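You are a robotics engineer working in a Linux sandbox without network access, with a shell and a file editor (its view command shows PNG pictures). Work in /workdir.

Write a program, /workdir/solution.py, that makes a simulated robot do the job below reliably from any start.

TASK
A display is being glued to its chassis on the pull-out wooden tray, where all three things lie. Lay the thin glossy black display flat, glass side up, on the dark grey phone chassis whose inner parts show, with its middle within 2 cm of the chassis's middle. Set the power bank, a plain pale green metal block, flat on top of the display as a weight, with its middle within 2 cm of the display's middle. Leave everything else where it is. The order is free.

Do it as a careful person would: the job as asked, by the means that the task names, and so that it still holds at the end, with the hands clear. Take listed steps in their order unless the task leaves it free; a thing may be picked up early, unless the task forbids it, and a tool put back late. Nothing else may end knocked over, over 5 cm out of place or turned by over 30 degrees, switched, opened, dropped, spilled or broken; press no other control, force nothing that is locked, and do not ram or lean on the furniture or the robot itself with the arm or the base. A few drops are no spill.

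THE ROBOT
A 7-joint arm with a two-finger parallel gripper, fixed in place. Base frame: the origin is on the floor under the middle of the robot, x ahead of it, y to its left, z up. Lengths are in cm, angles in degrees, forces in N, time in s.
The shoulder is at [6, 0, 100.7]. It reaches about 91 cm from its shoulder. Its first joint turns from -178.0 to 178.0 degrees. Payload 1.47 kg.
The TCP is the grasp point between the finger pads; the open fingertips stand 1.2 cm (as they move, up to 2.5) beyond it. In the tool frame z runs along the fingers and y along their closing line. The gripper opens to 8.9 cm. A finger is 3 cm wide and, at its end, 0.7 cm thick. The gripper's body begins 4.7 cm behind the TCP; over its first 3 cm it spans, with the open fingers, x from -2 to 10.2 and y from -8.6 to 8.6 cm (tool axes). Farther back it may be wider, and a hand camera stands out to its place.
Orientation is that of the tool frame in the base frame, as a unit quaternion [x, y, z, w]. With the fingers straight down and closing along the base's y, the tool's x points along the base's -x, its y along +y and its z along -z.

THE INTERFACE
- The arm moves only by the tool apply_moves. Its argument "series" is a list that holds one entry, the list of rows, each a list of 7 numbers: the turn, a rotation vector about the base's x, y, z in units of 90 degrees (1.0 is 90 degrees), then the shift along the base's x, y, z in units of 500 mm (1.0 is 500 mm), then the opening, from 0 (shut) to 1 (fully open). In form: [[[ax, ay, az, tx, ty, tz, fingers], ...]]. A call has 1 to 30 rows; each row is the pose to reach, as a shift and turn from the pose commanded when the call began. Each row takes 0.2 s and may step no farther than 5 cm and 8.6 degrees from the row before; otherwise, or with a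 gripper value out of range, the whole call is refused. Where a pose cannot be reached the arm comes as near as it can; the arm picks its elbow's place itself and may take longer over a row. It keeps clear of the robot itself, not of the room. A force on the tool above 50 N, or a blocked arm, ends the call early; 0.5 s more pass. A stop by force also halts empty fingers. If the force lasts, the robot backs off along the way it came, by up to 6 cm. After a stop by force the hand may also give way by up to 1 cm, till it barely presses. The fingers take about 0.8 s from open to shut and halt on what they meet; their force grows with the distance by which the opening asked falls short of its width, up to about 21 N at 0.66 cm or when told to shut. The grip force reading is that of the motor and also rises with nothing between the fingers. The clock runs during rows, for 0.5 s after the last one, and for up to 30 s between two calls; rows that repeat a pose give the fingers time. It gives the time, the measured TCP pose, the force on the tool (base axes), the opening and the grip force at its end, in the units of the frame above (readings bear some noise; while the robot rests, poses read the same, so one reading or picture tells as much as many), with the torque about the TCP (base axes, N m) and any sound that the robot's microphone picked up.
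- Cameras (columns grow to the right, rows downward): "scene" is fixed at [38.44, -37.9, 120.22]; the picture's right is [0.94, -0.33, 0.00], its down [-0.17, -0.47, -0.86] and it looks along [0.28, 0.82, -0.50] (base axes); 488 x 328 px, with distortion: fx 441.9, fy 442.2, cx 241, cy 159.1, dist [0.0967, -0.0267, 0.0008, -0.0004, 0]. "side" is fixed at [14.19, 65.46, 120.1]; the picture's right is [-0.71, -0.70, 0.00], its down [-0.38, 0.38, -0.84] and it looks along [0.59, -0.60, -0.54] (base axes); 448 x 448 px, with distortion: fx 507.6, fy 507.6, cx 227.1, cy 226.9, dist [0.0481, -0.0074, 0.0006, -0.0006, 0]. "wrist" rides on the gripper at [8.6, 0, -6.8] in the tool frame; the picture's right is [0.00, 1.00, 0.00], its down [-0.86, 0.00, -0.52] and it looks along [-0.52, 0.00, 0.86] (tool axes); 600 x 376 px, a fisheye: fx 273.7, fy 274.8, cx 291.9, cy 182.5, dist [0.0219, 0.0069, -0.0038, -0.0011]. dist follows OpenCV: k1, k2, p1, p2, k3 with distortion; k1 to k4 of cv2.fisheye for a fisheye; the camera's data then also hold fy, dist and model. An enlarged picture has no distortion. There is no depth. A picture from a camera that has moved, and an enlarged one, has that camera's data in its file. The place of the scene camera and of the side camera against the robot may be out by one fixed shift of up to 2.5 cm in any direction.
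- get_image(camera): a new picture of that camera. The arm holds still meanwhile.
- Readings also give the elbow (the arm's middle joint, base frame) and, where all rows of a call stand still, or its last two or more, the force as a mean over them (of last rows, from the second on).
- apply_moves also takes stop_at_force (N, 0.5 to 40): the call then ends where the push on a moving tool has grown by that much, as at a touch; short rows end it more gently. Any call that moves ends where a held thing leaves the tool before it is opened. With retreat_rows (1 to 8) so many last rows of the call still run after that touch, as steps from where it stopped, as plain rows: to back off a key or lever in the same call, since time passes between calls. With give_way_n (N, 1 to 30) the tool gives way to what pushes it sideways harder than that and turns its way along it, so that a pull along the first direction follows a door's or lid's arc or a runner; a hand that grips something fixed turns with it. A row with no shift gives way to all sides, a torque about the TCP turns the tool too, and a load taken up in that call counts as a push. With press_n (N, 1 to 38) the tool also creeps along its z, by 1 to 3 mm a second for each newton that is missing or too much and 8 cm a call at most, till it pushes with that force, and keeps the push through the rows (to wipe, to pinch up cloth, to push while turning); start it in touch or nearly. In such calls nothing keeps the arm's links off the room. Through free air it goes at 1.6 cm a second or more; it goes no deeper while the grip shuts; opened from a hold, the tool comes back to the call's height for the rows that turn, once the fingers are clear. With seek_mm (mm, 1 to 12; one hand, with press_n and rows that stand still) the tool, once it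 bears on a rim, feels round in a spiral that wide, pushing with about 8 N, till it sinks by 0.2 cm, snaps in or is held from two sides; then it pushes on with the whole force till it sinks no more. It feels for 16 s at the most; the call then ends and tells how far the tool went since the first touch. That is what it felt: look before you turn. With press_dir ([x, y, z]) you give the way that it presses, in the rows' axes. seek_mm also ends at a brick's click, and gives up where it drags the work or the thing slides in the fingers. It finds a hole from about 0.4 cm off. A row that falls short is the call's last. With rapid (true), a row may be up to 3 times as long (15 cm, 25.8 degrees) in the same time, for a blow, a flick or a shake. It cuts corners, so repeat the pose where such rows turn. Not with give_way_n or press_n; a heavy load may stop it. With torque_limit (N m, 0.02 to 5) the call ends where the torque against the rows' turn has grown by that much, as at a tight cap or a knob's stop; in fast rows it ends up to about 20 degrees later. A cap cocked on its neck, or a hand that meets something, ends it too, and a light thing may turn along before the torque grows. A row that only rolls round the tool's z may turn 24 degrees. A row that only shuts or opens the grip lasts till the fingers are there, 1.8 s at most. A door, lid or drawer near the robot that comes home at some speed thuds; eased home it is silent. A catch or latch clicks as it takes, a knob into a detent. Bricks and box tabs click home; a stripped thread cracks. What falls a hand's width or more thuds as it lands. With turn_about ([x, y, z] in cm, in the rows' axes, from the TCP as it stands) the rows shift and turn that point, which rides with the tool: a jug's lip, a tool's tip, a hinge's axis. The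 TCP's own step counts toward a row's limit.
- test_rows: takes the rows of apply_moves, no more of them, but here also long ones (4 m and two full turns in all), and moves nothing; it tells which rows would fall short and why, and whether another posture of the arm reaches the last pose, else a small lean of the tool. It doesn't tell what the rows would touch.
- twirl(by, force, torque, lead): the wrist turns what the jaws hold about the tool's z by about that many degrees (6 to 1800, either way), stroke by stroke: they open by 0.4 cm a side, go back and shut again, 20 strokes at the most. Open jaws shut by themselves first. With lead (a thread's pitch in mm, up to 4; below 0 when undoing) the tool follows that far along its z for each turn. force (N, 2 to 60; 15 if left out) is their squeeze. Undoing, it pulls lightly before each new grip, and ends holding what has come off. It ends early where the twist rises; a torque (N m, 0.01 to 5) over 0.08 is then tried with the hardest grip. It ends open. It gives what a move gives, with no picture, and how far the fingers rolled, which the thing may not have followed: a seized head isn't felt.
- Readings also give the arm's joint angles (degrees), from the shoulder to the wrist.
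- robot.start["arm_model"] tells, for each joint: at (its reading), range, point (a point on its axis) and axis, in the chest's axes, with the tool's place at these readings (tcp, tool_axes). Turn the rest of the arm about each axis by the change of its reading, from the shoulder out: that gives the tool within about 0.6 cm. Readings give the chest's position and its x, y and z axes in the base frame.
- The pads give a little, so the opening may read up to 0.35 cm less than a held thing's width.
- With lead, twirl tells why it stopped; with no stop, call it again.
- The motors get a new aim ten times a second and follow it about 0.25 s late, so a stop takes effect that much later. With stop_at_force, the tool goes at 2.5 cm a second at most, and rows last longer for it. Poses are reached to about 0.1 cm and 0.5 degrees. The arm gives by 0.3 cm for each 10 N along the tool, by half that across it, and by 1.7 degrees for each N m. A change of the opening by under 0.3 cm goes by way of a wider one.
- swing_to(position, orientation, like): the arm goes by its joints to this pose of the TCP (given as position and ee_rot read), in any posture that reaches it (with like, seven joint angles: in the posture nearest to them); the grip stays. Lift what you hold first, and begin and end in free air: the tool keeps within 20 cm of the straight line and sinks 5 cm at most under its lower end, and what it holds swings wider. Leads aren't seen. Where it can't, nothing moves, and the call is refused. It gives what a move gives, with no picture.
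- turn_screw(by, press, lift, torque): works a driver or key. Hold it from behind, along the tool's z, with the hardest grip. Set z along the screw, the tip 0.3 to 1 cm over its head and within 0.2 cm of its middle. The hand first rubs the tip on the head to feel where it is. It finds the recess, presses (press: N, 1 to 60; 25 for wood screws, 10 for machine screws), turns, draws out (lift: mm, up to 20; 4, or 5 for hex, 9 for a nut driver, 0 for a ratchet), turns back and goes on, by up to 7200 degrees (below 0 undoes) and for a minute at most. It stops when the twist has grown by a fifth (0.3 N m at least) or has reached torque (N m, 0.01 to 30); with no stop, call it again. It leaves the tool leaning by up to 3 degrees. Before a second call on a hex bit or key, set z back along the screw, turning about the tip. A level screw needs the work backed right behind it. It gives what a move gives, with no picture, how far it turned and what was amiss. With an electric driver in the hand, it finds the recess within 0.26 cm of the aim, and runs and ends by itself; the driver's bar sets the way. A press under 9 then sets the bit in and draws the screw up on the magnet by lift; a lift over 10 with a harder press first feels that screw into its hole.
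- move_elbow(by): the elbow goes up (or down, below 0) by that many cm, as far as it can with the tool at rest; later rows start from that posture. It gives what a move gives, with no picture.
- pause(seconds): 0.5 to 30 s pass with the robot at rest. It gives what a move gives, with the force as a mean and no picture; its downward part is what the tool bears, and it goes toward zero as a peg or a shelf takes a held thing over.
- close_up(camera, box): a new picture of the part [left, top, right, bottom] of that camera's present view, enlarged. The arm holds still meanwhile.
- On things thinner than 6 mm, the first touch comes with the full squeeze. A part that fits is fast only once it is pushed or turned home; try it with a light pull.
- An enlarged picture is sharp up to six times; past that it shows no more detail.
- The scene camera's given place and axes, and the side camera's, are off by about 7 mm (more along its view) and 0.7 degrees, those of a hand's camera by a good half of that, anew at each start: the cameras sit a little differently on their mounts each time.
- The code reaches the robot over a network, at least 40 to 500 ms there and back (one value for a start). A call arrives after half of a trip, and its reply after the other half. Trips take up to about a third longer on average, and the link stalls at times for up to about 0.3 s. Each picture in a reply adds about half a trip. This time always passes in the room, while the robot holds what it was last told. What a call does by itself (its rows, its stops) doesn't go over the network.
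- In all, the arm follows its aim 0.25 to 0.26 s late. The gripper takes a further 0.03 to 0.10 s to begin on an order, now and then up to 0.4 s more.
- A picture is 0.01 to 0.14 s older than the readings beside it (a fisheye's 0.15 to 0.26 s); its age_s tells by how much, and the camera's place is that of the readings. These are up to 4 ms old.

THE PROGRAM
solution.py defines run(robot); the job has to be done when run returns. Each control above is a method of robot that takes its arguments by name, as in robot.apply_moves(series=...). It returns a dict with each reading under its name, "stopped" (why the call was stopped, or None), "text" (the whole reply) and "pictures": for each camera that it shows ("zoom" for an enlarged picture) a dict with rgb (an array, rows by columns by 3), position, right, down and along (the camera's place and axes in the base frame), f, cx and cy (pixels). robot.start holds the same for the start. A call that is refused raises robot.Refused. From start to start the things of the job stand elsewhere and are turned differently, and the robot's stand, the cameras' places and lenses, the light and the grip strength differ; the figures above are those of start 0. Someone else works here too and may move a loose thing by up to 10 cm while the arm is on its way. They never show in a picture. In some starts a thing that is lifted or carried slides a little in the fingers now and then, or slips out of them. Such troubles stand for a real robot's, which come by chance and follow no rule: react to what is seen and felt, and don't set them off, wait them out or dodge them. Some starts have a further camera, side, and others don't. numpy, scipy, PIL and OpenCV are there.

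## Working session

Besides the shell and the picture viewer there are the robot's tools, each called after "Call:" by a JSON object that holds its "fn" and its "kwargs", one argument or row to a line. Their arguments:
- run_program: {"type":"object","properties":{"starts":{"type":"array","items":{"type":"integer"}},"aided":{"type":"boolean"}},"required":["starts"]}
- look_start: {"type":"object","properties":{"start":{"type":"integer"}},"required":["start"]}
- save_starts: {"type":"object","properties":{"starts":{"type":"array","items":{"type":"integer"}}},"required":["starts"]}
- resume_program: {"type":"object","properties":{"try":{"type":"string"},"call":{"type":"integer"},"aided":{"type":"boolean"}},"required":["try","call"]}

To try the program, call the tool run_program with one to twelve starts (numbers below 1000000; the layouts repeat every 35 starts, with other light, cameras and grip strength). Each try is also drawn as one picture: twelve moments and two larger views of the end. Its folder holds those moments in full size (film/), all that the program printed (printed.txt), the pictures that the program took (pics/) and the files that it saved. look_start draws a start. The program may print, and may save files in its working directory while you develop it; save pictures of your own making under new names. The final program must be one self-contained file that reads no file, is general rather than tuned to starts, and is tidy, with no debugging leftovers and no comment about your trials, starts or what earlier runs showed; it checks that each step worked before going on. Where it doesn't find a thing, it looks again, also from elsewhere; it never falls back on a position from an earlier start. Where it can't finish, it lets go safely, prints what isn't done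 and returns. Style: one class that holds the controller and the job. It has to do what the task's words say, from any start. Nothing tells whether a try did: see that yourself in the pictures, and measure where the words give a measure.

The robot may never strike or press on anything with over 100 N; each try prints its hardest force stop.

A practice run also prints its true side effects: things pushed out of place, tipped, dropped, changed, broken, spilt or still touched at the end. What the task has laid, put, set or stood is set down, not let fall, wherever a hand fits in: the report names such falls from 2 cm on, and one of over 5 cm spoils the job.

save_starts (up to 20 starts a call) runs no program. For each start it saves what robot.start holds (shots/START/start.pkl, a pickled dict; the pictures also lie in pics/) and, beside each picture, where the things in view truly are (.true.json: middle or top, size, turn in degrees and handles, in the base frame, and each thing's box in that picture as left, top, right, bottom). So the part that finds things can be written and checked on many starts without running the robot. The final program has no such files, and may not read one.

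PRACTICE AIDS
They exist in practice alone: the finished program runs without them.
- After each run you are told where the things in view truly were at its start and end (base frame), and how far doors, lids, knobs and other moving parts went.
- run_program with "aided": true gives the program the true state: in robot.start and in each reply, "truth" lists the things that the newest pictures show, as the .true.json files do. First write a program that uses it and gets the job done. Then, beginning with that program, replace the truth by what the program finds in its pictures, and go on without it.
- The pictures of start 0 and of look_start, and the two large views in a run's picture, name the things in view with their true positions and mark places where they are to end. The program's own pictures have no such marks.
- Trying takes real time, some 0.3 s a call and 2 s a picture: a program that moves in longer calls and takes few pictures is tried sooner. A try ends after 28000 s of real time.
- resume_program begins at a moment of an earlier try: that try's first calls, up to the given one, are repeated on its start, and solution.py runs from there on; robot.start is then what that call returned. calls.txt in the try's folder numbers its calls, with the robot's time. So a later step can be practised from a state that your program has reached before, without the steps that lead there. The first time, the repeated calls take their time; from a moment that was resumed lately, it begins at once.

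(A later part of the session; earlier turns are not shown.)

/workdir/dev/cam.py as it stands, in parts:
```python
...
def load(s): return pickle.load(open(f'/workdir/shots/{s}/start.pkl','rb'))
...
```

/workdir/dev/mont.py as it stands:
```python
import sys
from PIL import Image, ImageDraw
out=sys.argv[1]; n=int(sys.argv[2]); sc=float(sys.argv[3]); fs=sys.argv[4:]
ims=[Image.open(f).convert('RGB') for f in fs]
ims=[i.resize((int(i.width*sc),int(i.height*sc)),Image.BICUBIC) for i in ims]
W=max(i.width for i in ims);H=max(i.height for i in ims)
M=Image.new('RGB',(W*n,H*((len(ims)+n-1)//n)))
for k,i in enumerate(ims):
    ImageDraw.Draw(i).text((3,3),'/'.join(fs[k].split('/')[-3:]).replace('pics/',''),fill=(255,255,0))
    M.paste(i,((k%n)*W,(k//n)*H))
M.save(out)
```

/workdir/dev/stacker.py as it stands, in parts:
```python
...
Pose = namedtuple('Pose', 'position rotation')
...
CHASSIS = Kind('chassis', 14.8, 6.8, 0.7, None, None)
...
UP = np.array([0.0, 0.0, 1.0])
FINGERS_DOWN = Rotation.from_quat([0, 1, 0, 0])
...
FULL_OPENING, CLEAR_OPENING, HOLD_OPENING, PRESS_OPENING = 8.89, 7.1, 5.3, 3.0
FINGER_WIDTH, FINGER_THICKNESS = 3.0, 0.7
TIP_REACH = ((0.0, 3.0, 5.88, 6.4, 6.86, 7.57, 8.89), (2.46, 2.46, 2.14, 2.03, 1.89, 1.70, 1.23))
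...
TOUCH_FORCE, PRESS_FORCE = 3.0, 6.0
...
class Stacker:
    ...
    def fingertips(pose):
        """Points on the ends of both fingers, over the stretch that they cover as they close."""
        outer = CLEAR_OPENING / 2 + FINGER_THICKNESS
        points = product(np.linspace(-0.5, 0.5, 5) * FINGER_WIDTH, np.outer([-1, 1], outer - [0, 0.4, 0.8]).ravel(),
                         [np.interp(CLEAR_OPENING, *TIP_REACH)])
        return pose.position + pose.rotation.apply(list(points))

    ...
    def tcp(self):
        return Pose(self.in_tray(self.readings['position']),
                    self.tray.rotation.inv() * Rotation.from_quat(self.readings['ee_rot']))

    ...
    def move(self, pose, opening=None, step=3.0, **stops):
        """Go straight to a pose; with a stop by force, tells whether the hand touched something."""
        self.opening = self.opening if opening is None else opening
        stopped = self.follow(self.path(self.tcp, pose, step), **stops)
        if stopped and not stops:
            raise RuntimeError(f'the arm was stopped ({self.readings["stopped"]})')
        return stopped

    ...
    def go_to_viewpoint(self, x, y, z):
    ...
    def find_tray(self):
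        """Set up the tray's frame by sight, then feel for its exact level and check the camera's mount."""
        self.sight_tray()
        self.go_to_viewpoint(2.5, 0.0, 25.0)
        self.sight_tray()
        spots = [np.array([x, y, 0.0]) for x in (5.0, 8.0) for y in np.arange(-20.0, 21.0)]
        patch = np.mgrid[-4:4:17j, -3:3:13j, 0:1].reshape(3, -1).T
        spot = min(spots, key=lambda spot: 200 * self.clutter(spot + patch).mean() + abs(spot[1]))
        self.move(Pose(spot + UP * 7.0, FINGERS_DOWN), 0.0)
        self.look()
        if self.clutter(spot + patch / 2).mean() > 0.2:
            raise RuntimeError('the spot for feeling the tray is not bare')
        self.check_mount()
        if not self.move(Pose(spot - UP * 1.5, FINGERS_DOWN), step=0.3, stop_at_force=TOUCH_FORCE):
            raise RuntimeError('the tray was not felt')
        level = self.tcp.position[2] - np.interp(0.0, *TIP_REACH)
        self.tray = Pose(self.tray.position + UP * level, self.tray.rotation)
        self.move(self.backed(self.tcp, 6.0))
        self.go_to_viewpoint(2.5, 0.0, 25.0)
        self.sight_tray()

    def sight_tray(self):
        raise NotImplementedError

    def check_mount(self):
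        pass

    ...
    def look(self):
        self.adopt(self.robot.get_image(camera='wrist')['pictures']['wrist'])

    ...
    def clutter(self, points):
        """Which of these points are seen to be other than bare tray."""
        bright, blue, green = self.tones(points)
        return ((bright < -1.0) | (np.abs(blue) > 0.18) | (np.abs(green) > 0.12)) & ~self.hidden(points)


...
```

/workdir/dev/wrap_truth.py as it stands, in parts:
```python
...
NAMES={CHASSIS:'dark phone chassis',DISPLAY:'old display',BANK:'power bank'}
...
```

Call:
{"fn": "run_program", "kwargs": {
  "starts": [1,6,7,4],
  "aided": true
}}

```text
start 1: the program crashed; ended at 0 s after 1 calls; force stops 0; side effects: none; picture: runs/006_start1/film.png
truly, at the start (base frame, cm): old display middle [42.6, 43.7, 67.1], turned -45.0 degrees; dark phone chassis middle [46.7, 31.1, 67.3], turned 45.0 degrees; power bank middle [63.7, 14.4, 67.5], turned -45.0 degrees; rubber band middle [52.6, 35.4, 67.1]; flex connector middle [55.1, 52.1, 78.1], turned 35.0 degrees; metal bracket middle [56.0, 32.9, 67.1], turned -100.0 degrees; scrap antenna bezel middle [50.3, 61.3, 78.7], turned -162.0 degrees; small parts bag middle [57.5, 37.7, 67.3]; new display middle [56.2, 44.1, 67.1], turned -52.0 degrees; red opening pick middle [56.7, 57.3, 78.0], turned -8.0 degrees; stickered sliding door middle [68.6, 32.4, 88.0], slid to 0.0 (shut 27.0, open 0.0)
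truly, at the end (base frame, cm): old display middle [42.6, 43.7, 67.1], turned -45.0 degrees; dark phone chassis middle [46.7, 31.1, 67.3], turned 45.0 degrees; power bank middle [63.7, 14.4, 67.5], turned -45.0 degrees; rubber band middle [52.6, 35.4, 67.1]; flex connector middle [55.1, 52.1, 78.1], turned 35.0 degrees; metal bracket middle [56.0, 32.9, 67.1], turned -100.0 degrees; scrap antenna bezel middle [50.3, 61.3, 78.7], turned -162.0 degrees; small parts bag middle [57.5, 37.7, 67.3]; new display middle [56.2, 44.1, 67.1], turned -52.0 degrees; red opening pick middle [56.7, 57.3, 78.0], turned -8.0 degrees; stickered sliding door middle [68.6, 32.4, 88.0], slid to 0.0 (shut 27.0, open 0.0)
truly, parts that move: stickered sliding door slides from 270 (shut) to 0 (open) mm: 0 at the start, 0 to 0 on the way, 0 at the end
0s RESULT d-c [-4.1 12.6 -0.2] b-d [ 21.1 -29.3   0.4] tilt [0, 0] level 67.0 cpu 1
Traceback (most recent call last):
  File "solution.py", line 632, in run
    try: d.do_job()
         ~~~~~~~~^^
  File "solution.py", line 78, in do_job
    self.find_tray()
    ~~~~~~~~~~~~~~^^
  File "solution.py", line 482, in find_tray
    self.sight_tray()
    ~~~~~~~~~~~~~~~^^
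  File "solution.py", line 618, in sight_tray
    h=np.array(s.robot.th['pull-out tray']['handles'][0]); c=np.array(s.robot.th[NAMES[CHASSIS]]['centre'])
               ~~~~~~~~~~^^^^^^^^^^^^^^^^^
KeyError: 'pull-out tray'

start 6: the program crashed; ended at 25 s after 13 calls; force stops 0; side effects: none; picture: runs/006_start6/film.png
truly, at the start (base frame, cm): old display middle [43.1, 53.5, 67.1], turned -45.0 degrees; dark phone chassis middle [53.7, 31.1, 67.3], turned 45.0 degrees; power bank middle [78.6, 11.6, 67.5], turned -45.0 degrees; rubber band middle [59.6, 35.4, 67.1]; flex connector middle [62.2, 52.1, 78.1], turned 34.0 degrees; metal bracket middle [63.1, 32.9, 67.1], turned -100.0 degrees; scrap antenna bezel middle [57.4, 61.3, 78.7], turned -162.0 degrees; small parts bag middle [64.6, 37.7, 67.3]; new display middle [63.3, 44.1, 67.1], turned -52.0 degrees; red opening pick middle [63.8, 57.3, 78.0], turned -8.0 degrees; yellow cleaning cloth middle [65.8, 46.1, 67.9]; flip cover middle [54.7, 61.9, 67.6], turned -52.0 degrees; pull-out tray middle [66.7, 39.4, 66.3], slid to 20.0 (shut 0.0, open 20.0); switch board rocker middle [39.5, 71.9, 71.5], turned to -9.0 degrees (shut -9.0, open 9.0); phone case middle [60.3, 63.5, 78.2], turned -55.0 degrees; stickered sliding door middle [75.6, 32.4, 88.0], slid to 0.0 (shut 27.0, open 0.0)
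truly, at the end (base frame, cm): old display middle [43.1, 53.5, 67.1], turned -45.0 degrees; dark phone chassis middle [48.4, 34.8, 67.3], turned 44.0 degrees; power bank middle [78.6, 11.6, 67.5], turned -45.0 degrees; flex connector middle [62.2, 52.1, 78.1], turned 34.0 degrees; rubber band middle [59.6, 35.4, 67.1]; stickered sliding door middle [75.6, 32.4, 88.0], slid to 0.0 (shut 27.0, open 0.0); inner sliding door middle [76.4, 33.8, 88.0], slid to 0.0 (shut 36.0, open 0.0); metal bracket middle [63.1, 32.9, 67.1], turned -100.0 degrees; small parts bag middle [64.6, 37.7, 67.3]; new display middle [63.3, 44.1, 67.1], turned -52.0 degrees; red opening pick middle [63.8, 57.3, 78.0], turned -8.0 degrees; scrap antenna bezel middle [57.4, 61.3, 78.7], turned -162.0 degrees; pull-out tray middle [66.7, 39.4, 66.3], slid to 20.0 (shut 0.0, open 20.0); yellow cleaning cloth middle [65.8, 46.1, 67.9]; display backing plate middle [70.1, 32.6, 67.0], turned -15.0 degrees; speaker module middle [62.8, 61.5, 78.7], turned 2.0 degrees
truly, parts that move: pull-out tray slides from 0 (shut) to 200 (open) mm: 200 at the start, 200 to 200 on the way, 200 at the end; switch board rocker turns from -9 (shut) to 9 (open) degrees: -9 at the start, -9 to -9 on the way, -9 at the end; stickered sliding door slides from 270 (shut) to 0 (open) mm: 0 at the start, 0 to 0 on the way, 0 at the end; inner sliding door slides from 360 (shut) to 0 (open) mm: 0 at the start, 0 to 0 on the way, 0 at the end
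25s RESULT d-c [-5.3 18.7 -0.2] b-d [ 35.5 -41.9   0.4] tilt [0, 0] level 67.0 cpu 1
Traceback (most recent call last):
  File "solution.py", line 632, in run
    try: d.do_job()
         ~~~~~~~~^^
  File "solution.py", line 87, in do_job
    self.transfer(kind, support)
    ~~~~~~~~~~~~~^^^^^^^^^^^^^^^
  File "solution.py", line 113, in transfer
    plan = self.plan_grip(kind, self.things[kind], targets)
  File "solution.py", line 256, in plan_grip
    tips = self.fingertips(pose)
  File "solution.py", line 318, in fingertips
    points = product(np.linspace(-0.5, 0.5, 5) * FINGER_WIDTH, np.outer([-1, 1], outer - [0, 0.4, 0.8]).ravel(),
                                                                                 ~~~~~~^~~~~~~~~~~~~~~
TypeError: unsupported operand type(s) for -: 'float' and 'list'

start 7: the program crashed; ended at 21 s after 13 calls; force stops 0; side effects: none; picture: runs/006_start7/film.png
truly, at the start (base frame, cm): old display middle [44.9, 44.6, 67.1], turned -45.0 degrees; dark phone chassis middle [50.6, 32.2, 67.3], turned -134.0 degrees; power bank middle [70.4, 17.0, 67.5], turned -45.0 degrees; rubber band middle [59.6, 35.4, 67.1]; metal bracket middle [63.1, 32.9, 67.1], turned -100.0 degrees; small parts bag middle [64.5, 37.7, 67.3]; stickered sliding door middle [75.6, 32.4, 88.0], slid to 0.0 (shut 27.0, open 0.0); new display middle [63.3, 44.1, 67.1], turned -52.0 degrees; inner sliding door middle [76.4, 33.9, 88.0], slid to 0.0 (shut 36.0, open 0.0); flex connector middle [62.2, 52.1, 78.1], turned 35.0 degrees; display backing plate middle [70.1, 32.6, 67.0], turned -15.0 degrees; pull-out tray middle [66.6, 39.4, 66.3], slid to 20.0 (shut 0.0, open 20.0); yellow cleaning cloth middle [65.8, 46.1, 67.9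]; scrap antenna bezel middle [57.3, 61.3, 78.7], turned -162.0 degrees
truly, at the end (base frame, cm): old display middle [44.9, 44.6, 67.1], turned -45.0 degrees; dark phone chassis middle [55.6, 27.9, 67.3], turned -133.0 degrees; power bank middle [70.4, 17.0, 67.5], turned -45.0 degrees; stickered sliding door middle [75.6, 32.4, 88.0], slid to 0.0 (shut 27.0, open 0.0); inner sliding door middle [76.4, 33.9, 88.0], slid to 0.0 (shut 36.0, open 0.0); rubber band middle [59.6, 35.4, 67.1]; metal bracket middle [63.1, 32.9, 67.1], turned -100.0 degrees; small parts bag middle [64.5, 37.7, 67.3]; flex connector middle [62.2, 52.1, 78.1], turned 35.0 degrees; display backing plate middle [70.1, 32.6, 67.0], turned -15.0 degrees; pull-out tray middle [66.6, 39.4, 66.3], slid to 20.0 (shut 0.0, open 20.0); new display middle [63.3, 44.1, 67.1], turned -52.0 degrees; yellow cleaning cloth middle [65.8, 46.1, 67.9]; clear box lid middle [80.1, 29.1, 70.6], turned -76.0 degrees; camera module middle [77.3, 29.9, 67.6], turned -45.0 degrees; red opening pick middle [63.7, 57.3, 78.0], turned -8.0 degrees
truly, parts that move: stickered sliding door slides from 270 (shut) to 0 (open) mm: 0 at the start, 0 to 0 on the way, 0 at the end; inner sliding door slides from 360 (shut) to 0 (open) mm: 0 at the start, 0 to 0 on the way, 0 at the end; pull-out tray slides from 0 (shut) to 200 (open) mm: 200 at the start, 200 to 200 on the way, 200 at the end
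21s RESULT d-c [-10.7  16.7  -0.2] b-d [ 25.5 -27.6   0.4] tilt [0, 0] level 67.67 cpu 1
Traceback (most recent call last):
  File "solution.py", line 632, in run
    try: d.do_job()
         ~~~~~~~~^^
  File "solution.py", line 87, in do_job
    self.transfer(kind, support)
    ~~~~~~~~~~~~~^^^^^^^^^^^^^^^
  File "solution.py", line 113, in transfer
    plan = self.plan_grip(kind, self.things[kind], targets)
  File "solution.py", line 256, in plan_grip
    tips = self.fingertips(pose)
  File "solution.py", line 318, in fingertips
    points = product(np.linspace(-0.5, 0.5, 5) * FINGER_WIDTH, np.outer([-1, 1], outer - [0, 0.4, 0.8]).ravel(),
                                                                                 ~~~~~~^~~~~~~~~~~~~~~
TypeError: unsupported operand type(s) for -: 'float' and 'list'

start 4: the program crashed; ended at 23 s after 13 calls; force stops 0; side effects: none; picture: runs/006_start4/film.png
truly, at the start (base frame, cm): old display middle [51.5, 52.8, 67.1], turned -45.0 degrees; dark phone chassis middle [60.8, 31.1, 67.3], turned 45.0 degrees; power bank middle [82.0, 14.1, 67.5], turned -45.0 degrees; metal bracket middle [70.1, 32.9, 67.1], turned -100.0 degrees; rubber band middle [66.7, 35.4, 67.1]; stickered sliding door middle [82.7, 32.4, 88.0], slid to 0.0 (shut 27.0, open 0.0); inner sliding door middle [83.5, 33.8, 88.0], slid to 0.0 (shut 36.0, open 0.0); small parts bag middle [71.6, 37.7, 67.3]; display backing plate middle [77.2, 32.6, 67.0], turned -15.0 degrees; pull-out tray middle [73.7, 39.4, 66.3], slid to 20.0 (shut 0.0, open 20.0); camera module middle [85.6, 27.1, 67.6], turned -15.0 degrees; camera module middle [84.4, 29.8, 67.6], turned -45.0 degrees; clear box lid middle [87.2, 29.1, 70.6],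 turned -76.0 degrees; new display middle [70.4, 44.1, 67.1], turned -52.0 degrees; clear parts box middle [87.2, 29.1, 68.7], turned -76.0 degrees
truly, at the end (base frame, cm): old display middle [51.6, 52.8, 67.1], turned -45.0 degrees; dark phone chassis middle [61.9, 28.3, 67.3], turned 45.0 degrees; power bank middle [82.0, 14.1, 67.5], turned -45.0 degrees; stickered sliding door middle [82.7, 32.4, 88.0], slid to 0.0 (shut 27.0, open 0.0); inner sliding door middle [83.5, 33.8, 88.0], slid to 0.0 (shut 36.0, open 0.0); rubber band middle [66.7, 35.4, 67.1]; metal bracket middle [70.1, 32.9, 67.1], turned -100.0 degrees; small parts bag middle [71.6, 37.7, 67.3]; flex connector middle [69.2, 52.1, 78.1], turned 34.0 degrees; display backing plate middle [77.2, 32.6, 67.0], turned -15.0 degrees; pull-out tray middle [73.7, 39.4, 66.3], slid to 20.0 (shut 0.0, open 20.0); new display middle [70.4, 44.1, 67.1], turned -52.0 degrees; yellow cleaning cloth middle [72.9, 46.1, 67.9]; clear box lid middle [87.2, 29.1, 70.6], turned -76.0 degrees; camera module middle [84.4, 29.9, 67.6], turned -45.0 degrees; camera module middle [85.6, 27.1, 67.6], turned -15.0 degrees
truly, parts that move: stickered sliding door slides from 270 (shut) to 0 (open) mm: 0 at the start, 0 to 0 on the way, 0 at the end; inner sliding door slides from 360 (shut) to 0 (open) mm: 0 at the start, 0 to 0 on the way, 0 at the end; pull-out tray slides from 0 (shut) to 200 (open) mm: 200 at the start, 200 to 200 on the way, 200 at the end
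23s RESULT d-c [-10.3  24.5  -0.2] b-d [ 30.4 -38.7   0.4] tilt [0, 0] level 66.98 cpu 1
Traceback (most recent call last):
  File "solution.py", line 632, in run
    try: d.do_job()
         ~~~~~~~~^^
  File "solution.py", line 87, in do_job
    self.transfer(kind, support)
    ~~~~~~~~~~~~~^^^^^^^^^^^^^^^
  File "solution.py", line 113, in transfer
    plan = self.plan_grip(kind, self.things[kind], targets)
  File "solution.py", line 256, in plan_grip
    tips = self.fingertips(pose)
  File "solution.py", line 318, in fingertips
    points = product(np.linspace(-0.5, 0.5, 5) * FINGER_WIDTH, np.outer([-1, 1], outer - [0, 0.4, 0.8]).ravel(),
                                                                                 ~~~~~~^~~~~~~~~~~~~~~
TypeError: unsupported operand type(s) for -: 'float' and 'list'
```

```bash
cd /workdir; cp dev/stacker.py /tmp/stacker.py; cat > dev/lg.py <<'E'
import pickle,sys,numpy as np
from scipy.spatial.transform import Rotation as Rot
for f in sys.argv[1:]:
    print(f)
    for e in pickle.load(open(f+'/log.pkl','rb')):
        T=Rot.from_quat(e['tray'][1]).inv(); o=e['tray'][0]
        c=lambda n:(T.apply(np.array(e['truth'][n]['centre'])-o).round(1).tolist(), e['truth'][n]['yaw'], e['truth'][n]['tilt']) if e['truth'][n] else None
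        print(' ',e['readings']['time_s'],e['tag'],'tcp',T.apply(np.array(e['readings']['position'])-o).round(1),'C',c('dark phone chassis'),'D',c('old display'),'B',c('power bank'))
E
python dev/lg.py runs/006_start6 runs/006_start7 runs/006_start4; cat runs/006_start7/calls.txt | cut -c1-150; ls runs/006_start7/pics;  python dev/mont.py dev/m.png 3 1.0 $(ls runs/006_start7/pics/*wrist.png | tail -3) $(ls runs/006_start4/pics/*wrist.png | tail -3)
```

```text
runs/006_start6
  0.0 sight_tray tcp [31.1 33.8 22.2] C ([53.7, 31.1, 0.3], 45.0, 0) D ([43.1, 53.5, 0.1], -45.0, 0) B ([78.6, 11.6, 0.5], -45.0, 0)
  9.9 sight_tray tcp [ 2.5  0.  25. ] C ([5.1, -0.0, 0.3], 45.0, 0) D ([13.5, 23.3, 0.1], -45.0, 0) B ([9.0, -31.4, 0.5], -45.0, 0)
  13.2 find_tray tcp [  5. -11.   7.] C ([5.1, -0.0, 0.3], 45.0, 0) D ([13.5, 23.3, 0.1], -45.0, 0) B ([9.0, -31.4, 0.5], -45.0, 0)
  22.4 sight_tray tcp [ 2.4 -0.1 24.9] C ([4.0, 6.4, 0.3], 44.0, 0) D ([13.5, 23.3, 0.1], -45.0, 0) B ([9.0, -31.4, 0.5], -45.0, 0)
  24.7 survey tcp [ 2.6 -0.  25.1] C ([4.0, -0.0, 0.3], 44.0, 0) D ([13.5, 17.0, 0.1], -45.0, 0) B ([9.0, -37.8, 0.5], -45.0, 0)
runs/006_start7
  0.0 sight_tray tcp [38.1 22.  22.1] C ([50.6, 32.2, 0.3], -134.0, 0) D ([44.9, 44.6, 0.1], -45.0, 0) B ([70.4, 17.0, 0.5], -45.0, 0)
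  9.1 sight_tray tcp [ 2.5 -0.  25. ] C ([3.7, -0.0, 0.3], -134.0, 0) D ([8.5, 12.8, 0.1], -45.0, 0) B ([7.0, -24.7, 0.5], -45.0, 0)
  11.7 find_tray tcp [  5.1 -11.    6.9] C ([3.7, -0.0, 0.3], -134.0, 0) D ([8.5, 12.8, 0.1], -45.0, 0) B ([7.0, -24.7, 0.5], -45.0, 0)
  19.1 sight_tray tcp [ 2.5 -0.1 25. ] C ([4.2, -6.6, -0.4], -133.0, 0) D ([8.5, 12.8, -0.6], -45.0, 0) B ([7.0, -24.7, -0.2], -45.0, 0)
  20.6 survey tcp [ 2.5  0.  24.9] C ([4.2, -0.0, -0.4], -133.0, 0) D ([8.5, 19.4, -0.6], -45.0, 0) B ([7.0, -18.2, -0.2], -45.0, 0)
runs/006_start4
  0.0 sight_tray tcp [52.2 11.1 22.9] C ([60.8, 31.1, 0.3], 45.0, 0) D ([51.5, 52.8, 0.1], -45.0, 0) B ([82.0, 14.1, 0.5], -45.0, 0)
  9.5 sight_tray tcp [ 2.5  0.  25. ] C ([5.2, -0.0, 0.3], 45.0, 0) D ([14.0, 21.9, 0.1], -45.0, 0) B ([8.2, -27.0, 0.5], -45.0, 0)
  12.4 find_tray tcp [ 5.1 10.1  7.1] C ([5.2, -0.0, 0.3], 45.0, 0) D ([14.0, 21.9, 0.1], -45.0, 0) B ([8.2, -27.0, 0.5], -45.0, 0)
  20.9 sight_tray tcp [ 2.6  0.  25.1] C ([4.0, -2.8, 0.3], 45.0, 0) D ([14.0, 21.8, 0.1], -45.0, 0) B ([8.2, -27.0, 0.5], -45.0, 0)
  22.6 survey tcp [ 2.5 -0.  25. ] C ([3.9, -0.0, 0.3], 45.0, 0) D ([14.0, 24.6, 0.1], -45.0, 0) B ([8.1, -24.3, 0.5], -45.0, 0)
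1 0.1 s get_image
2 1.2 s apply_moves
3 8.1 s swing_to
4 9.1 s apply_moves
5 9.1 s get_image
6 11.7 s apply_moves
7 11.7 s get_image
8 15.6 s apply_moves
9 16.9 s apply_moves
10 19.1 s apply_moves
11 19.2 s get_image
12 20.6 s apply_moves
13 20.7 s get_image
000_scene.json
000_scene.png
000_side.json
000_side.png
000_wrist.json
000_wrist.png
001_wrist.json
001_wrist.png
006_wrist.json
006_wrist.png
008_wrist.json
008_wrist.png
013_wrist.json
013_wrist.png
016_wrist.json
016_wrist.png
```

View /workdir/dev/m.png

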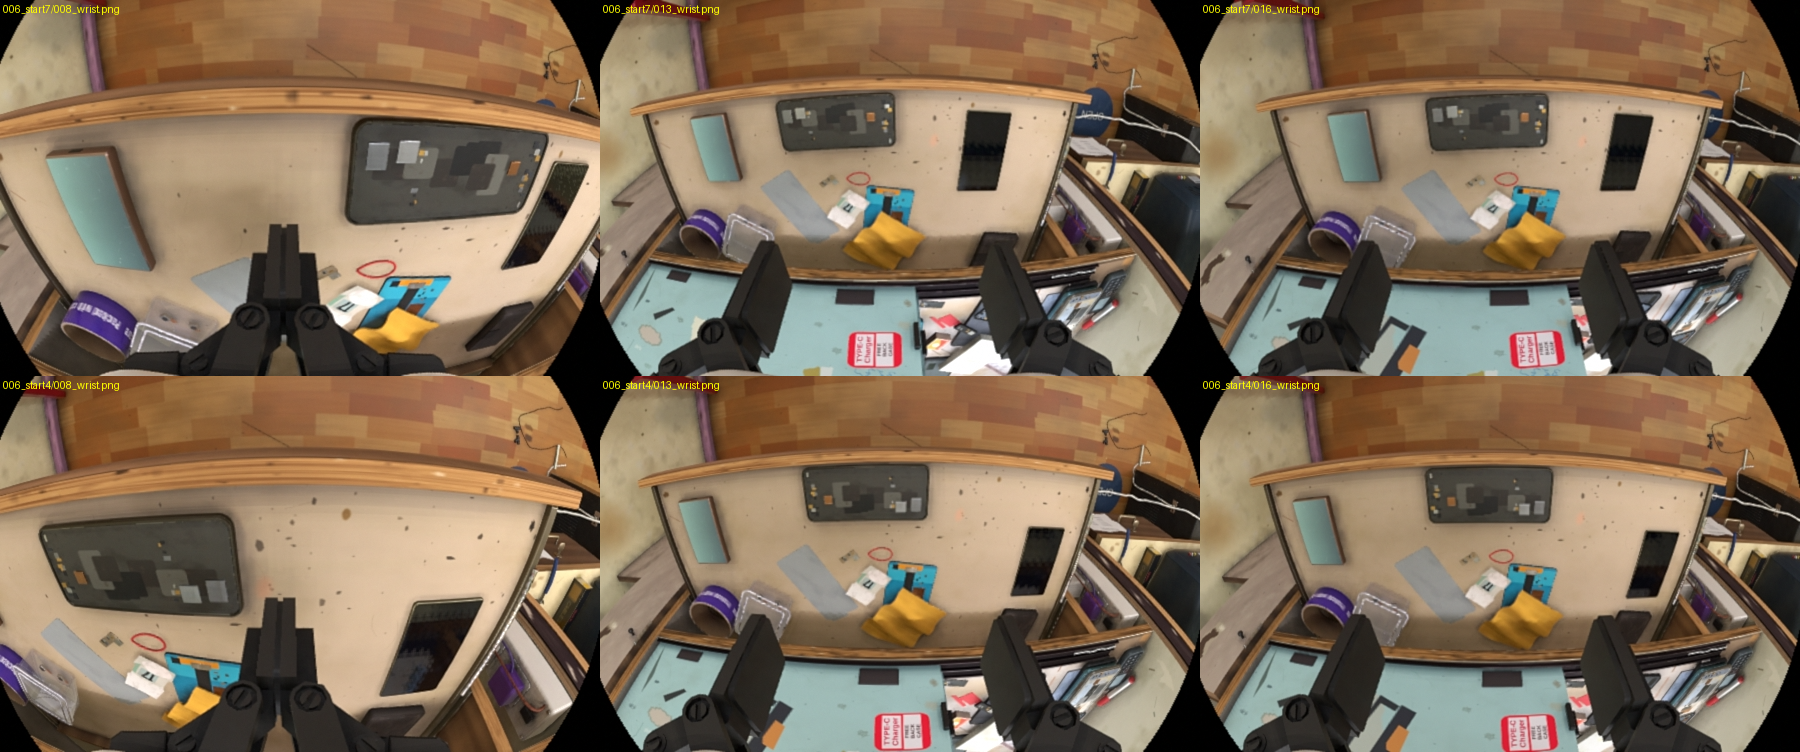

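```bash
cd /workdir/dev; python - <<'E'
s=open('stacker.py').read()
s=s.replace("""        outer = CLEAR_OPENING / 2 + FINGER_THICKNESS
        points = product(np.linspace(-0.5, 0.5, 5) * FINGER_WIDTH, np.outer([-1, 1], outer - [0, 0.4, 0.8]).ravel(),
                         [np.interp(CLEAR_OPENING, *TIP_REACH)])
""","""        across = CLEAR_OPENING / 2 + FINGER_THICKNESS - np.array([0.0, 0.4, 0.8])
        points = product(np.linspace(-0.5, 0.5, 5) * FINGER_WIDTH, [*across, *-across],
                         [np.interp(CLEAR_OPENING, *TIP_REACH)])
""")
a=s.index("        spots = [np.array([x, y, 0.0])"); b=s.index("    def sight_tray(self):")
s=s[:a]+'''        grid = np.mgrid[-1:15:0.5, -30:30:0.5, 0:1].reshape(3, -1).T
        taken = cv2.medianBlur(np.uint8(self.clutter(grid)).reshape(32, -1), 3).ravel()
        spots = [np.array([x, y, 0.0]) for x in (5.0, 7.0, 9.0) for y in np.arange(-20.0, 21.0)]
        spot = max(spots, key=lambda spot: norm((grid[taken > 0] - spot) * [1.3, 1, 1], axis=1).min(initial=20.0))
        patch = spot + np.mgrid[-2:2:9j, -1.5:1.5:7j, 0:1].reshape(3, -1).T
        for height in (7.0, 4.5):
            self.move(Pose(spot + UP * height, FINGERS_DOWN), 0.0, step=3.0 if height > 5 else 1.0)
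            self.look()
            if self.clutter(patch).mean() > 0.2:
                raise RuntimeError('the spot for feeling the tray is not bare')
            if height > 5:
                if not self.move(Pose(spot - UP, FINGERS_DOWN), step=0.3, stop_at_force=TOUCH_FORCE):
                    raise RuntimeError('the tray was not felt')
                level = self.tcp.position[2] - np.interp(0.0, *TIP_REACH)
        self.check_mount()
        self.tray = Pose(self.tray.position + UP * level, self.tray.rotation)
        self.go_to_viewpoint(2.5, 0.0, 25.0)
        self.sight_tray()

'''+s[b:]
open('stacker.py','w').write(s)
w=open('wrap_truth.py').read()
w=w.replace("h=np.array(s.robot.th['pull-out tray']['handles'][0]); c=","th=s.robot.th; h=np.array(th['pull-out tray']['handles'][0]) if 'pull-out tray' in th else np.array(th[NAMES[CHASSIS]]['centre'])-np.array([4.1,4.1,0]); c=")
open('wrap_truth.py','w').write(w)
E
cat stacker.py wrap_truth.py > ../solution.py; cd ..; python -c "import solution"
```

```text
(no output)
```

Call:
{"fn": "run_program", "kwargs": {
  "starts": [1,6],
  "aided": true
}}

```text
start 1: the program ran to its end; ended at 92 s after 50 calls; force stops 0; side effects: none; picture: runs/007_start1/film.png
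truly, at the start (base frame, cm): old display middle [42.6, 43.7, 67.1], turned -45.0 degrees; dark phone chassis middle [46.7, 31.1, 67.3], turned 45.0 degrees; power bank middle [63.7, 14.4, 67.5], turned -45.0 degrees; rubber band middle [52.6, 35.4, 67.1]; flex connector middle [55.1, 52.1, 78.1], turned 35.0 degrees; metal bracket middle [56.0, 32.9, 67.1], turned -100.0 degrees; scrap antenna bezel middle [50.3, 61.3, 78.7], turned -162.0 degrees; small parts bag middle [57.5, 37.7, 67.3]; new display middle [56.2, 44.1, 67.1], turned -52.0 degrees; red opening pick middle [56.7, 57.3, 78.0], turned -8.0 degrees; stickered sliding door middle [68.6, 32.4, 88.0], slid to 0.0 (shut 27.0, open 0.0)
truly, at the end (base frame, cm): old display middle [46.7, 31.1, 67.8], turned 45.0 degrees; dark phone chassis middle [46.7, 31.1, 67.3], turned 45.0 degrees; power bank middle [46.7, 31.1, 68.5], turned 45.0 degrees; stickered sliding door middle [68.6, 32.4, 88.0], slid to 0.0 (shut 27.0, open 0.0); inner sliding door middle [69.3, 33.8, 88.0], slid to 0.0 (shut 36.0, open 0.0); rubber band middle [52.6, 35.4, 67.1]; metal bracket middle [56.0, 32.9, 67.1], turned -100.0 degrees; flex connector middle [55.1, 52.1, 78.1], turned 35.0 degrees; small parts bag middle [57.4, 37.6, 67.3]; display backing plate middle [63.0, 32.6, 67.0], turned -15.0 degrees; new display middle [56.2, 44.1, 67.1], turned -52.0 degrees; pull-out tray middle [59.6, 39.4, 66.3], slid to 20.0 (shut 0.0, open 20.0); yellow cleaning cloth middle [58.7, 46.1, 67.9]; red opening pick middle [56.7, 57.3, 78.0], turned -8.0 degrees; scrap antenna bezel middle [50.3, 61.3, 78.7], turned -162.0 degrees; clear box lid middle [73.0, 29.1, 70.6], turned -76.0 degrees
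truly, parts that move: stickered sliding door slides from 270 (shut) to 0 (open) mm: 0 at the start, 0 to 0 on the way, 0 at the end; inner sliding door slides from 360 (shut) to 0 (open) mm: 0 at the start, 0 to 0 on the way, 0 at the end; pull-out tray slides from 0 (shut) to 200 (open) mm: 200 at the start, 200 to 200 on the way, 200 at the end
29s grasp display [11.22 11.81  0.  ] 0 [0. 0. 0. 0.] J [71.2, 44.0, -23.1, 102.4, 25.5, 38.8, 168.4]
37s    lvl 0.03 op 6.21 F [-0.4, 0.5, 0.4]
46s set down J [43.4, 33.8, -6.0, 118.0, 7.3, 28.5, 77.0] F [0.2, -0.9, -1.0]
64s grasp power bank [  5.42 -23.83   0.  ] 0 [0.   0.2  0.35 0.  ] J [30.1, 46.0, -18.3, 96.2, 19.8, 40.9, 136.9]
71s    lvl 0.11 op 6.18 F [-0.5, -0.4, 1.0]
82s set down J [37.8, 33.3, -0.3, 118.3, 0.0, 28.2, 82.4] F [-0.8, -0.3, -1.2]
Done: the display lies on the chassis, with the power bank on top.
92s RESULT d-c [0.  0.  0.5] b-d [0.  0.  0.7] tilt [0, 0] level 66.99 cpu 3

start 6: the program ran to its end; ended at 169 s after 81 calls; force stops 0; side effects: none; picture: runs/007_start6/film.png
truly, at the start (base frame, cm): old display middle [43.1, 53.5, 67.1], turned -45.0 degrees; dark phone chassis middle [53.7, 31.1, 67.3], turned 45.0 degrees; power bank middle [78.6, 11.6, 67.5], turned -45.0 degrees; rubber band middle [59.6, 35.4, 67.1]; flex connector middle [62.2, 52.1, 78.1], turned 34.0 degrees; metal bracket middle [63.1, 32.9, 67.1], turned -100.0 degrees; scrap antenna bezel middle [57.4, 61.3, 78.7], turned -162.0 degrees; small parts bag middle [64.6, 37.7, 67.3]; new display middle [63.3, 44.1, 67.1], turned -52.0 degrees; red opening pick middle [63.8, 57.3, 78.0], turned -8.0 degrees; yellow cleaning cloth middle [65.8, 46.1, 67.9]; flip cover middle [54.7, 61.9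, 67.6], turned -52.0 degrees; pull-out tray middle [66.7, 39.4, 66.3], slid to 20.0 (shut 0.0, open 20.0); switch board rocker middle [39.5, 71.9, 71.5], turned to -9.0 degrees (shut -9.0, open 9.0); phone case middle [60.3, 63.5, 78.2], turned -55.0 degrees; stickered sliding door middle [75.6, 32.4, 88.0], slid to 0.0 (shut 27.0, open 0.0)
truly, at the end (base frame, cm): old display middle [53.7, 31.1, 67.8], turned 45.0 degrees; dark phone chassis middle [53.7, 31.1, 67.3], turned 45.0 degrees; power bank middle [53.8, 31.0, 68.5], turned 45.0 degrees; stickered sliding door middle [75.6, 32.4, 88.0], slid to 0.0 (shut 27.0, open 0.0); inner sliding door middle [76.4, 33.8, 88.0], slid to 0.0 (shut 36.0, open 0.0); rubber band middle [59.6, 35.4, 67.1]; metal bracket middle [63.1, 32.9, 67.1], turned -100.0 degrees; flex connector middle [62.2, 52.1, 78.1], turned 34.0 degrees; small parts bag middle [64.5, 37.7, 67.3]; display backing plate middle [70.1, 32.6, 67.0], turned -15.0 degrees; new display middle [63.3, 44.1, 67.1], turned -52.0 degrees; pull-out tray middle [66.7, 39.4, 66.3], slid to 20.0 (shut 0.0, open 20.0); yellow cleaning cloth middle [65.8, 46.1, 67.9]; red opening pick middle [63.8, 57.3, 78.0], turned -8.0 degrees; scrap antenna bezel middle [57.4, 61.3, 78.7], turned -162.0 degrees; camera module middle [77.4, 29.9, 67.6], turned -45.0 degrees
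truly, parts that move: pull-out tray slides from 0 (shut) to 200 (open) mm: 200 at the start, 200 to 200 on the way, 200 at the end; switch board rocker turns from -9 (shut) to 9 (open) degrees: -9 at the start, -9 to -9 on the way, -9 at the end; stickered sliding door slides from 270 (shut) to 0 (open) mm: 0 at the start, 0 to 0 on the way, 0 at the end; inner sliding door slides from 360 (shut) to 0 (open) mm: 0 at the start, 0 to 0 on the way, 0 at the end; grey wicket flap turns from 0 (shut) to 88 (open) degrees: 0 at the start, 0 to 0 on the way, 0 at the end
44s grasp display [ 7.47 19.45  0.  ] 1 [0.  0.2 0.  0. ] J [77.9, 47.9, -28.9, 98.1, 32.1, 42.4, 166.8]
52s    lvl 0.03 op 6.19 F [-0.6, 0.2, 0.5]
62s set down J [44.4, 42.2, -12.1, 103.2, 13.6, 36.0, 69.2] F [-0.4, 0.6, -0.5]
83s grasp power bank [  8.96 -31.4    0.  ] 0 [ 0.    0.    0.35 16.  ] J [17.7, 66.8, -19.1, 60.0, 37.3, 46.2, 122.7]
91s    lvl 0.81 op 6.2 F [0.8, -0.4, 2.5]
Trouble: the power bank slipped out of the fingers.
116s grasp power bank [ 6.2  -9.4   0.57] 89 [0.  0.2 0.4 0. ] J [25.0, 46.8, -3.1, 90.0, 10.8, 46.2, 61.1]
124s    lvl 0.19 op 6.22 F [0.5, 0.3, 0.3]
Trouble: the power bank slipped out of the fingers.
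145s grasp power bank [ 5.49 -3.61  1.  ] 94 [0.  0.  0.4 0. ] J [35.0, 41.0, -5.9, 100.6, 5.9, 38.6, 67.1]
153s    lvl 0.18 op 6.22 F [-1.1, 0.2, -0.3]
157s set down J [38.9, 41.1, -6.1, 103.6, 7.0, 35.9, 73.5] F [0.6, -0.9, -1.3]
Done: the display lies on the chassis, with the power bank on top.
168s RESULT d-c [0.  0.  0.5] b-d [ 0.1 -0.1  0.7] tilt [0, 0] level 67.0 cpu 6
```

```bash
cd /workdir; python dev/lg.py runs/007_start6 | cut -c1-170; sed -n 40,70p runs/007_start6/calls.txt | tr '\n' ';'
```

```text
runs/007_start6
  0.0 sight_tray tcp [31.1 33.8 22.2] C ([53.7, 31.1, 0.3], 45.0, 0) D ([43.1, 53.5, 0.1], -45.0, 0) B ([78.6, 11.6, 0.5], -45.0, 0)
  9.8 sight_tray tcp [ 2.5  0.  24.9] C ([5.1, -0.0, 0.3], 45.0, 0) D ([13.5, 23.3, 0.1], -45.0, 0) B ([9.0, -31.4, 0.5], -45.0, 0)
  13.4 find_tray tcp [  7.  -20.1   7. ] C ([5.1, -0.0, 0.3], 45.0, 0) D ([13.5, 23.3, 0.1], -45.0, 0) B ([9.0, -31.4, 0.5], -45.0, 0)
  20.1 find_tray tcp [  7.  -20.    4.4] C ([5.1, -0.0, 0.3], 45.0, 0) D ([13.5, 23.3, 0.1], -45.0, 0) B ([9.0, -31.4, 0.5], -45.0, 0)
  23.7 sight_tray tcp [ 2.5 -0.1 25. ] C ([5.1, -0.0, 0.3], 45.0, 0) D ([13.5, 23.3, 0.1], -45.0, 0) B ([9.0, -31.4, 0.5], -45.0, 0)
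  25.6 survey tcp [ 2.5  0.  25. ] C ([5.1, -0.0, 0.3], 45.0, 0) D ([13.5, 23.3, 0.1], -45.0, 0) B ([9.0, -31.4, 0.5], -45.0, 0)
  30.2 sight tcp [13.5 23.3 10.9] C ([5.1, -0.0, 0.3], 45.0, 0) D ([13.5, 23.3, 0.1], -45.0, 0) B ([9.0, -31.4, 0.5], -45.0, 0)
  34.7 sight tcp [13.6 23.4  4.4] C ([5.1, -0.0, 0.3], 45.0, 0) D ([7.5, 19.4, 0.1], -44.0, 0) B ([9.0, -31.4, 0.5], -45.0, 0)
  39.5 sight tcp [ 7.6 19.6 10.7] C ([5.1, -0.0, 0.3], 45.0, 0) D ([7.5, 19.4, 0.1], -44.0, 0) B ([9.0, -31.4, 0.5], -45.0, 0)
  44.0 sight tcp [ 7.3 19.6  4.5] C ([5.1, -0.0, 0.3], 45.0, 0) D ([7.5, 19.4, 0.1], -44.0, 0) B ([9.0, -31.4, 0.5], -45.0, 0)
  62.2 set_down tcp [ 5.2 -0.   4. ] C ([5.1, -0.0, 0.3], 45.0, 0) D ([5.1, -0.0, 2.1], 45.0, 0) B ([9.0, -31.4, 0.5], -45.0, 0)
  73.6 survey tcp [ 2.5 -0.1 25. ] C ([5.1, -0.0, 0.3], 45.0, 0) D ([5.1, -0.0, 0.8], 45.0, 0) B ([9.0, -31.4, 0.5], -45.0, 0)
  78.1 sight tcp [  7.3 -31.6  11.1] C ([5.1, -0.0, 0.3], 45.0, 0) D ([5.1, -0.0, 0.8], 45.0, 0) B ([9.0, -31.4, 0.5], -45.0, 0)
  82.7 sight tcp [  9.2 -31.4   5.1] C ([5.1, -0.0, 0.3], 45.0, 0) D ([5.1, -0.0, 0.8], 45.0, 0) B ([9.0, -31.4, 0.5], -45.0, 0)
  106.7 survey tcp [ 2.6  0.1 25. ] C ([5.1, -0.0, 0.3], 45.0, 0) D ([5.1, -0.0, 0.8], 45.0, 0) B ([6.2, -9.4, 1.2], 44.0, 7)
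  111.4 sight tcp [  6.3 -10.7  11.7] C ([5.1, -0.0, 0.3], 45.0, 0) D ([5.1, -0.0, 0.8], 45.0, 0) B ([6.2, -9.4, 1.2], 44.0, 7)
  116.1 sight tcp [ 5.9 -9.9  5.3] C ([5.1, -0.0, 0.3], 45.0, 0) D ([5.1, -0.0, 0.8], 45.0, 0) B ([6.2, -9.4, 1.2], 44.0, 7)
  134.8 survey tcp [ 2.5 -0.1 24.9] C ([5.1, -0.0, 0.3], 45.0, 0) D ([5.1, -0.0, 0.8], 45.0, 0) B ([5.5, -3.6, 1.5], 49.0, 0)
  139.8 sight tcp [ 5.5 -3.6 12.2] C ([5.1, -0.0, 0.3], 45.0, 0) D ([5.1, -0.0, 0.8], 45.0, 0) B ([5.5, -3.6, 1.5], 49.0, 0)
  144.7 sight tcp [ 5.5 -3.6  5.8] C ([5.1, -0.0, 0.3], 45.0, 0) D ([5.1, -0.0, 0.8], 45.0, 0) B ([5.5, -3.6, 1.5], 49.0, 0)
  156.8 set_down tcp [5.1 0.1 4.3] C ([5.1, -0.0, 0.3], 45.0, 0) D ([5.1, -0.0, 0.8], 45.0, 0) B ([5.1, 0.1, 2.5], 45.0, 0)
  168.4 survey tcp [ 2.5 -0.  25.1] C ([5.1, -0.0, 0.3], 45.0, 0) D ([5.1, -0.0, 0.8], 45.0, 0) B ([5.1, -0.1, 1.5], 45.0, 0)
40 82.7 s apply_moves;41 83.0 s get_image;42 84.9 s apply_moves;43 87.5 s apply_moves;44 88.8 s apply_moves;45 90.7 s apply_moves;46 92.1 s apply_moves;47 99.0 s apply_moves;48 101.1 s apply_moves;49 102.8 s apply_moves;50 106.7 s apply_moves;51 107.1 s get_image;52 111.4 s apply_moves;53 111.8 s get_image;54 116.1 s apply_moves;55 116.5 s get_image;56 118.4 s apply_moves;57 121.3 s apply_moves;58 122.6 s apply_moves;59 124.4 s apply_moves;60 125.9 s apply_moves;61 129.2 s apply_moves;62 131.1 s apply_moves;63 134.8 s apply_moves;64 135.1 s get_image;65 139.8 s apply_moves;66 140.3 s get_image;67 144.7 s apply_moves;68 145.1 s get_image;69 147.0 s apply_moves;70 150.1 s apply_moves;
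```

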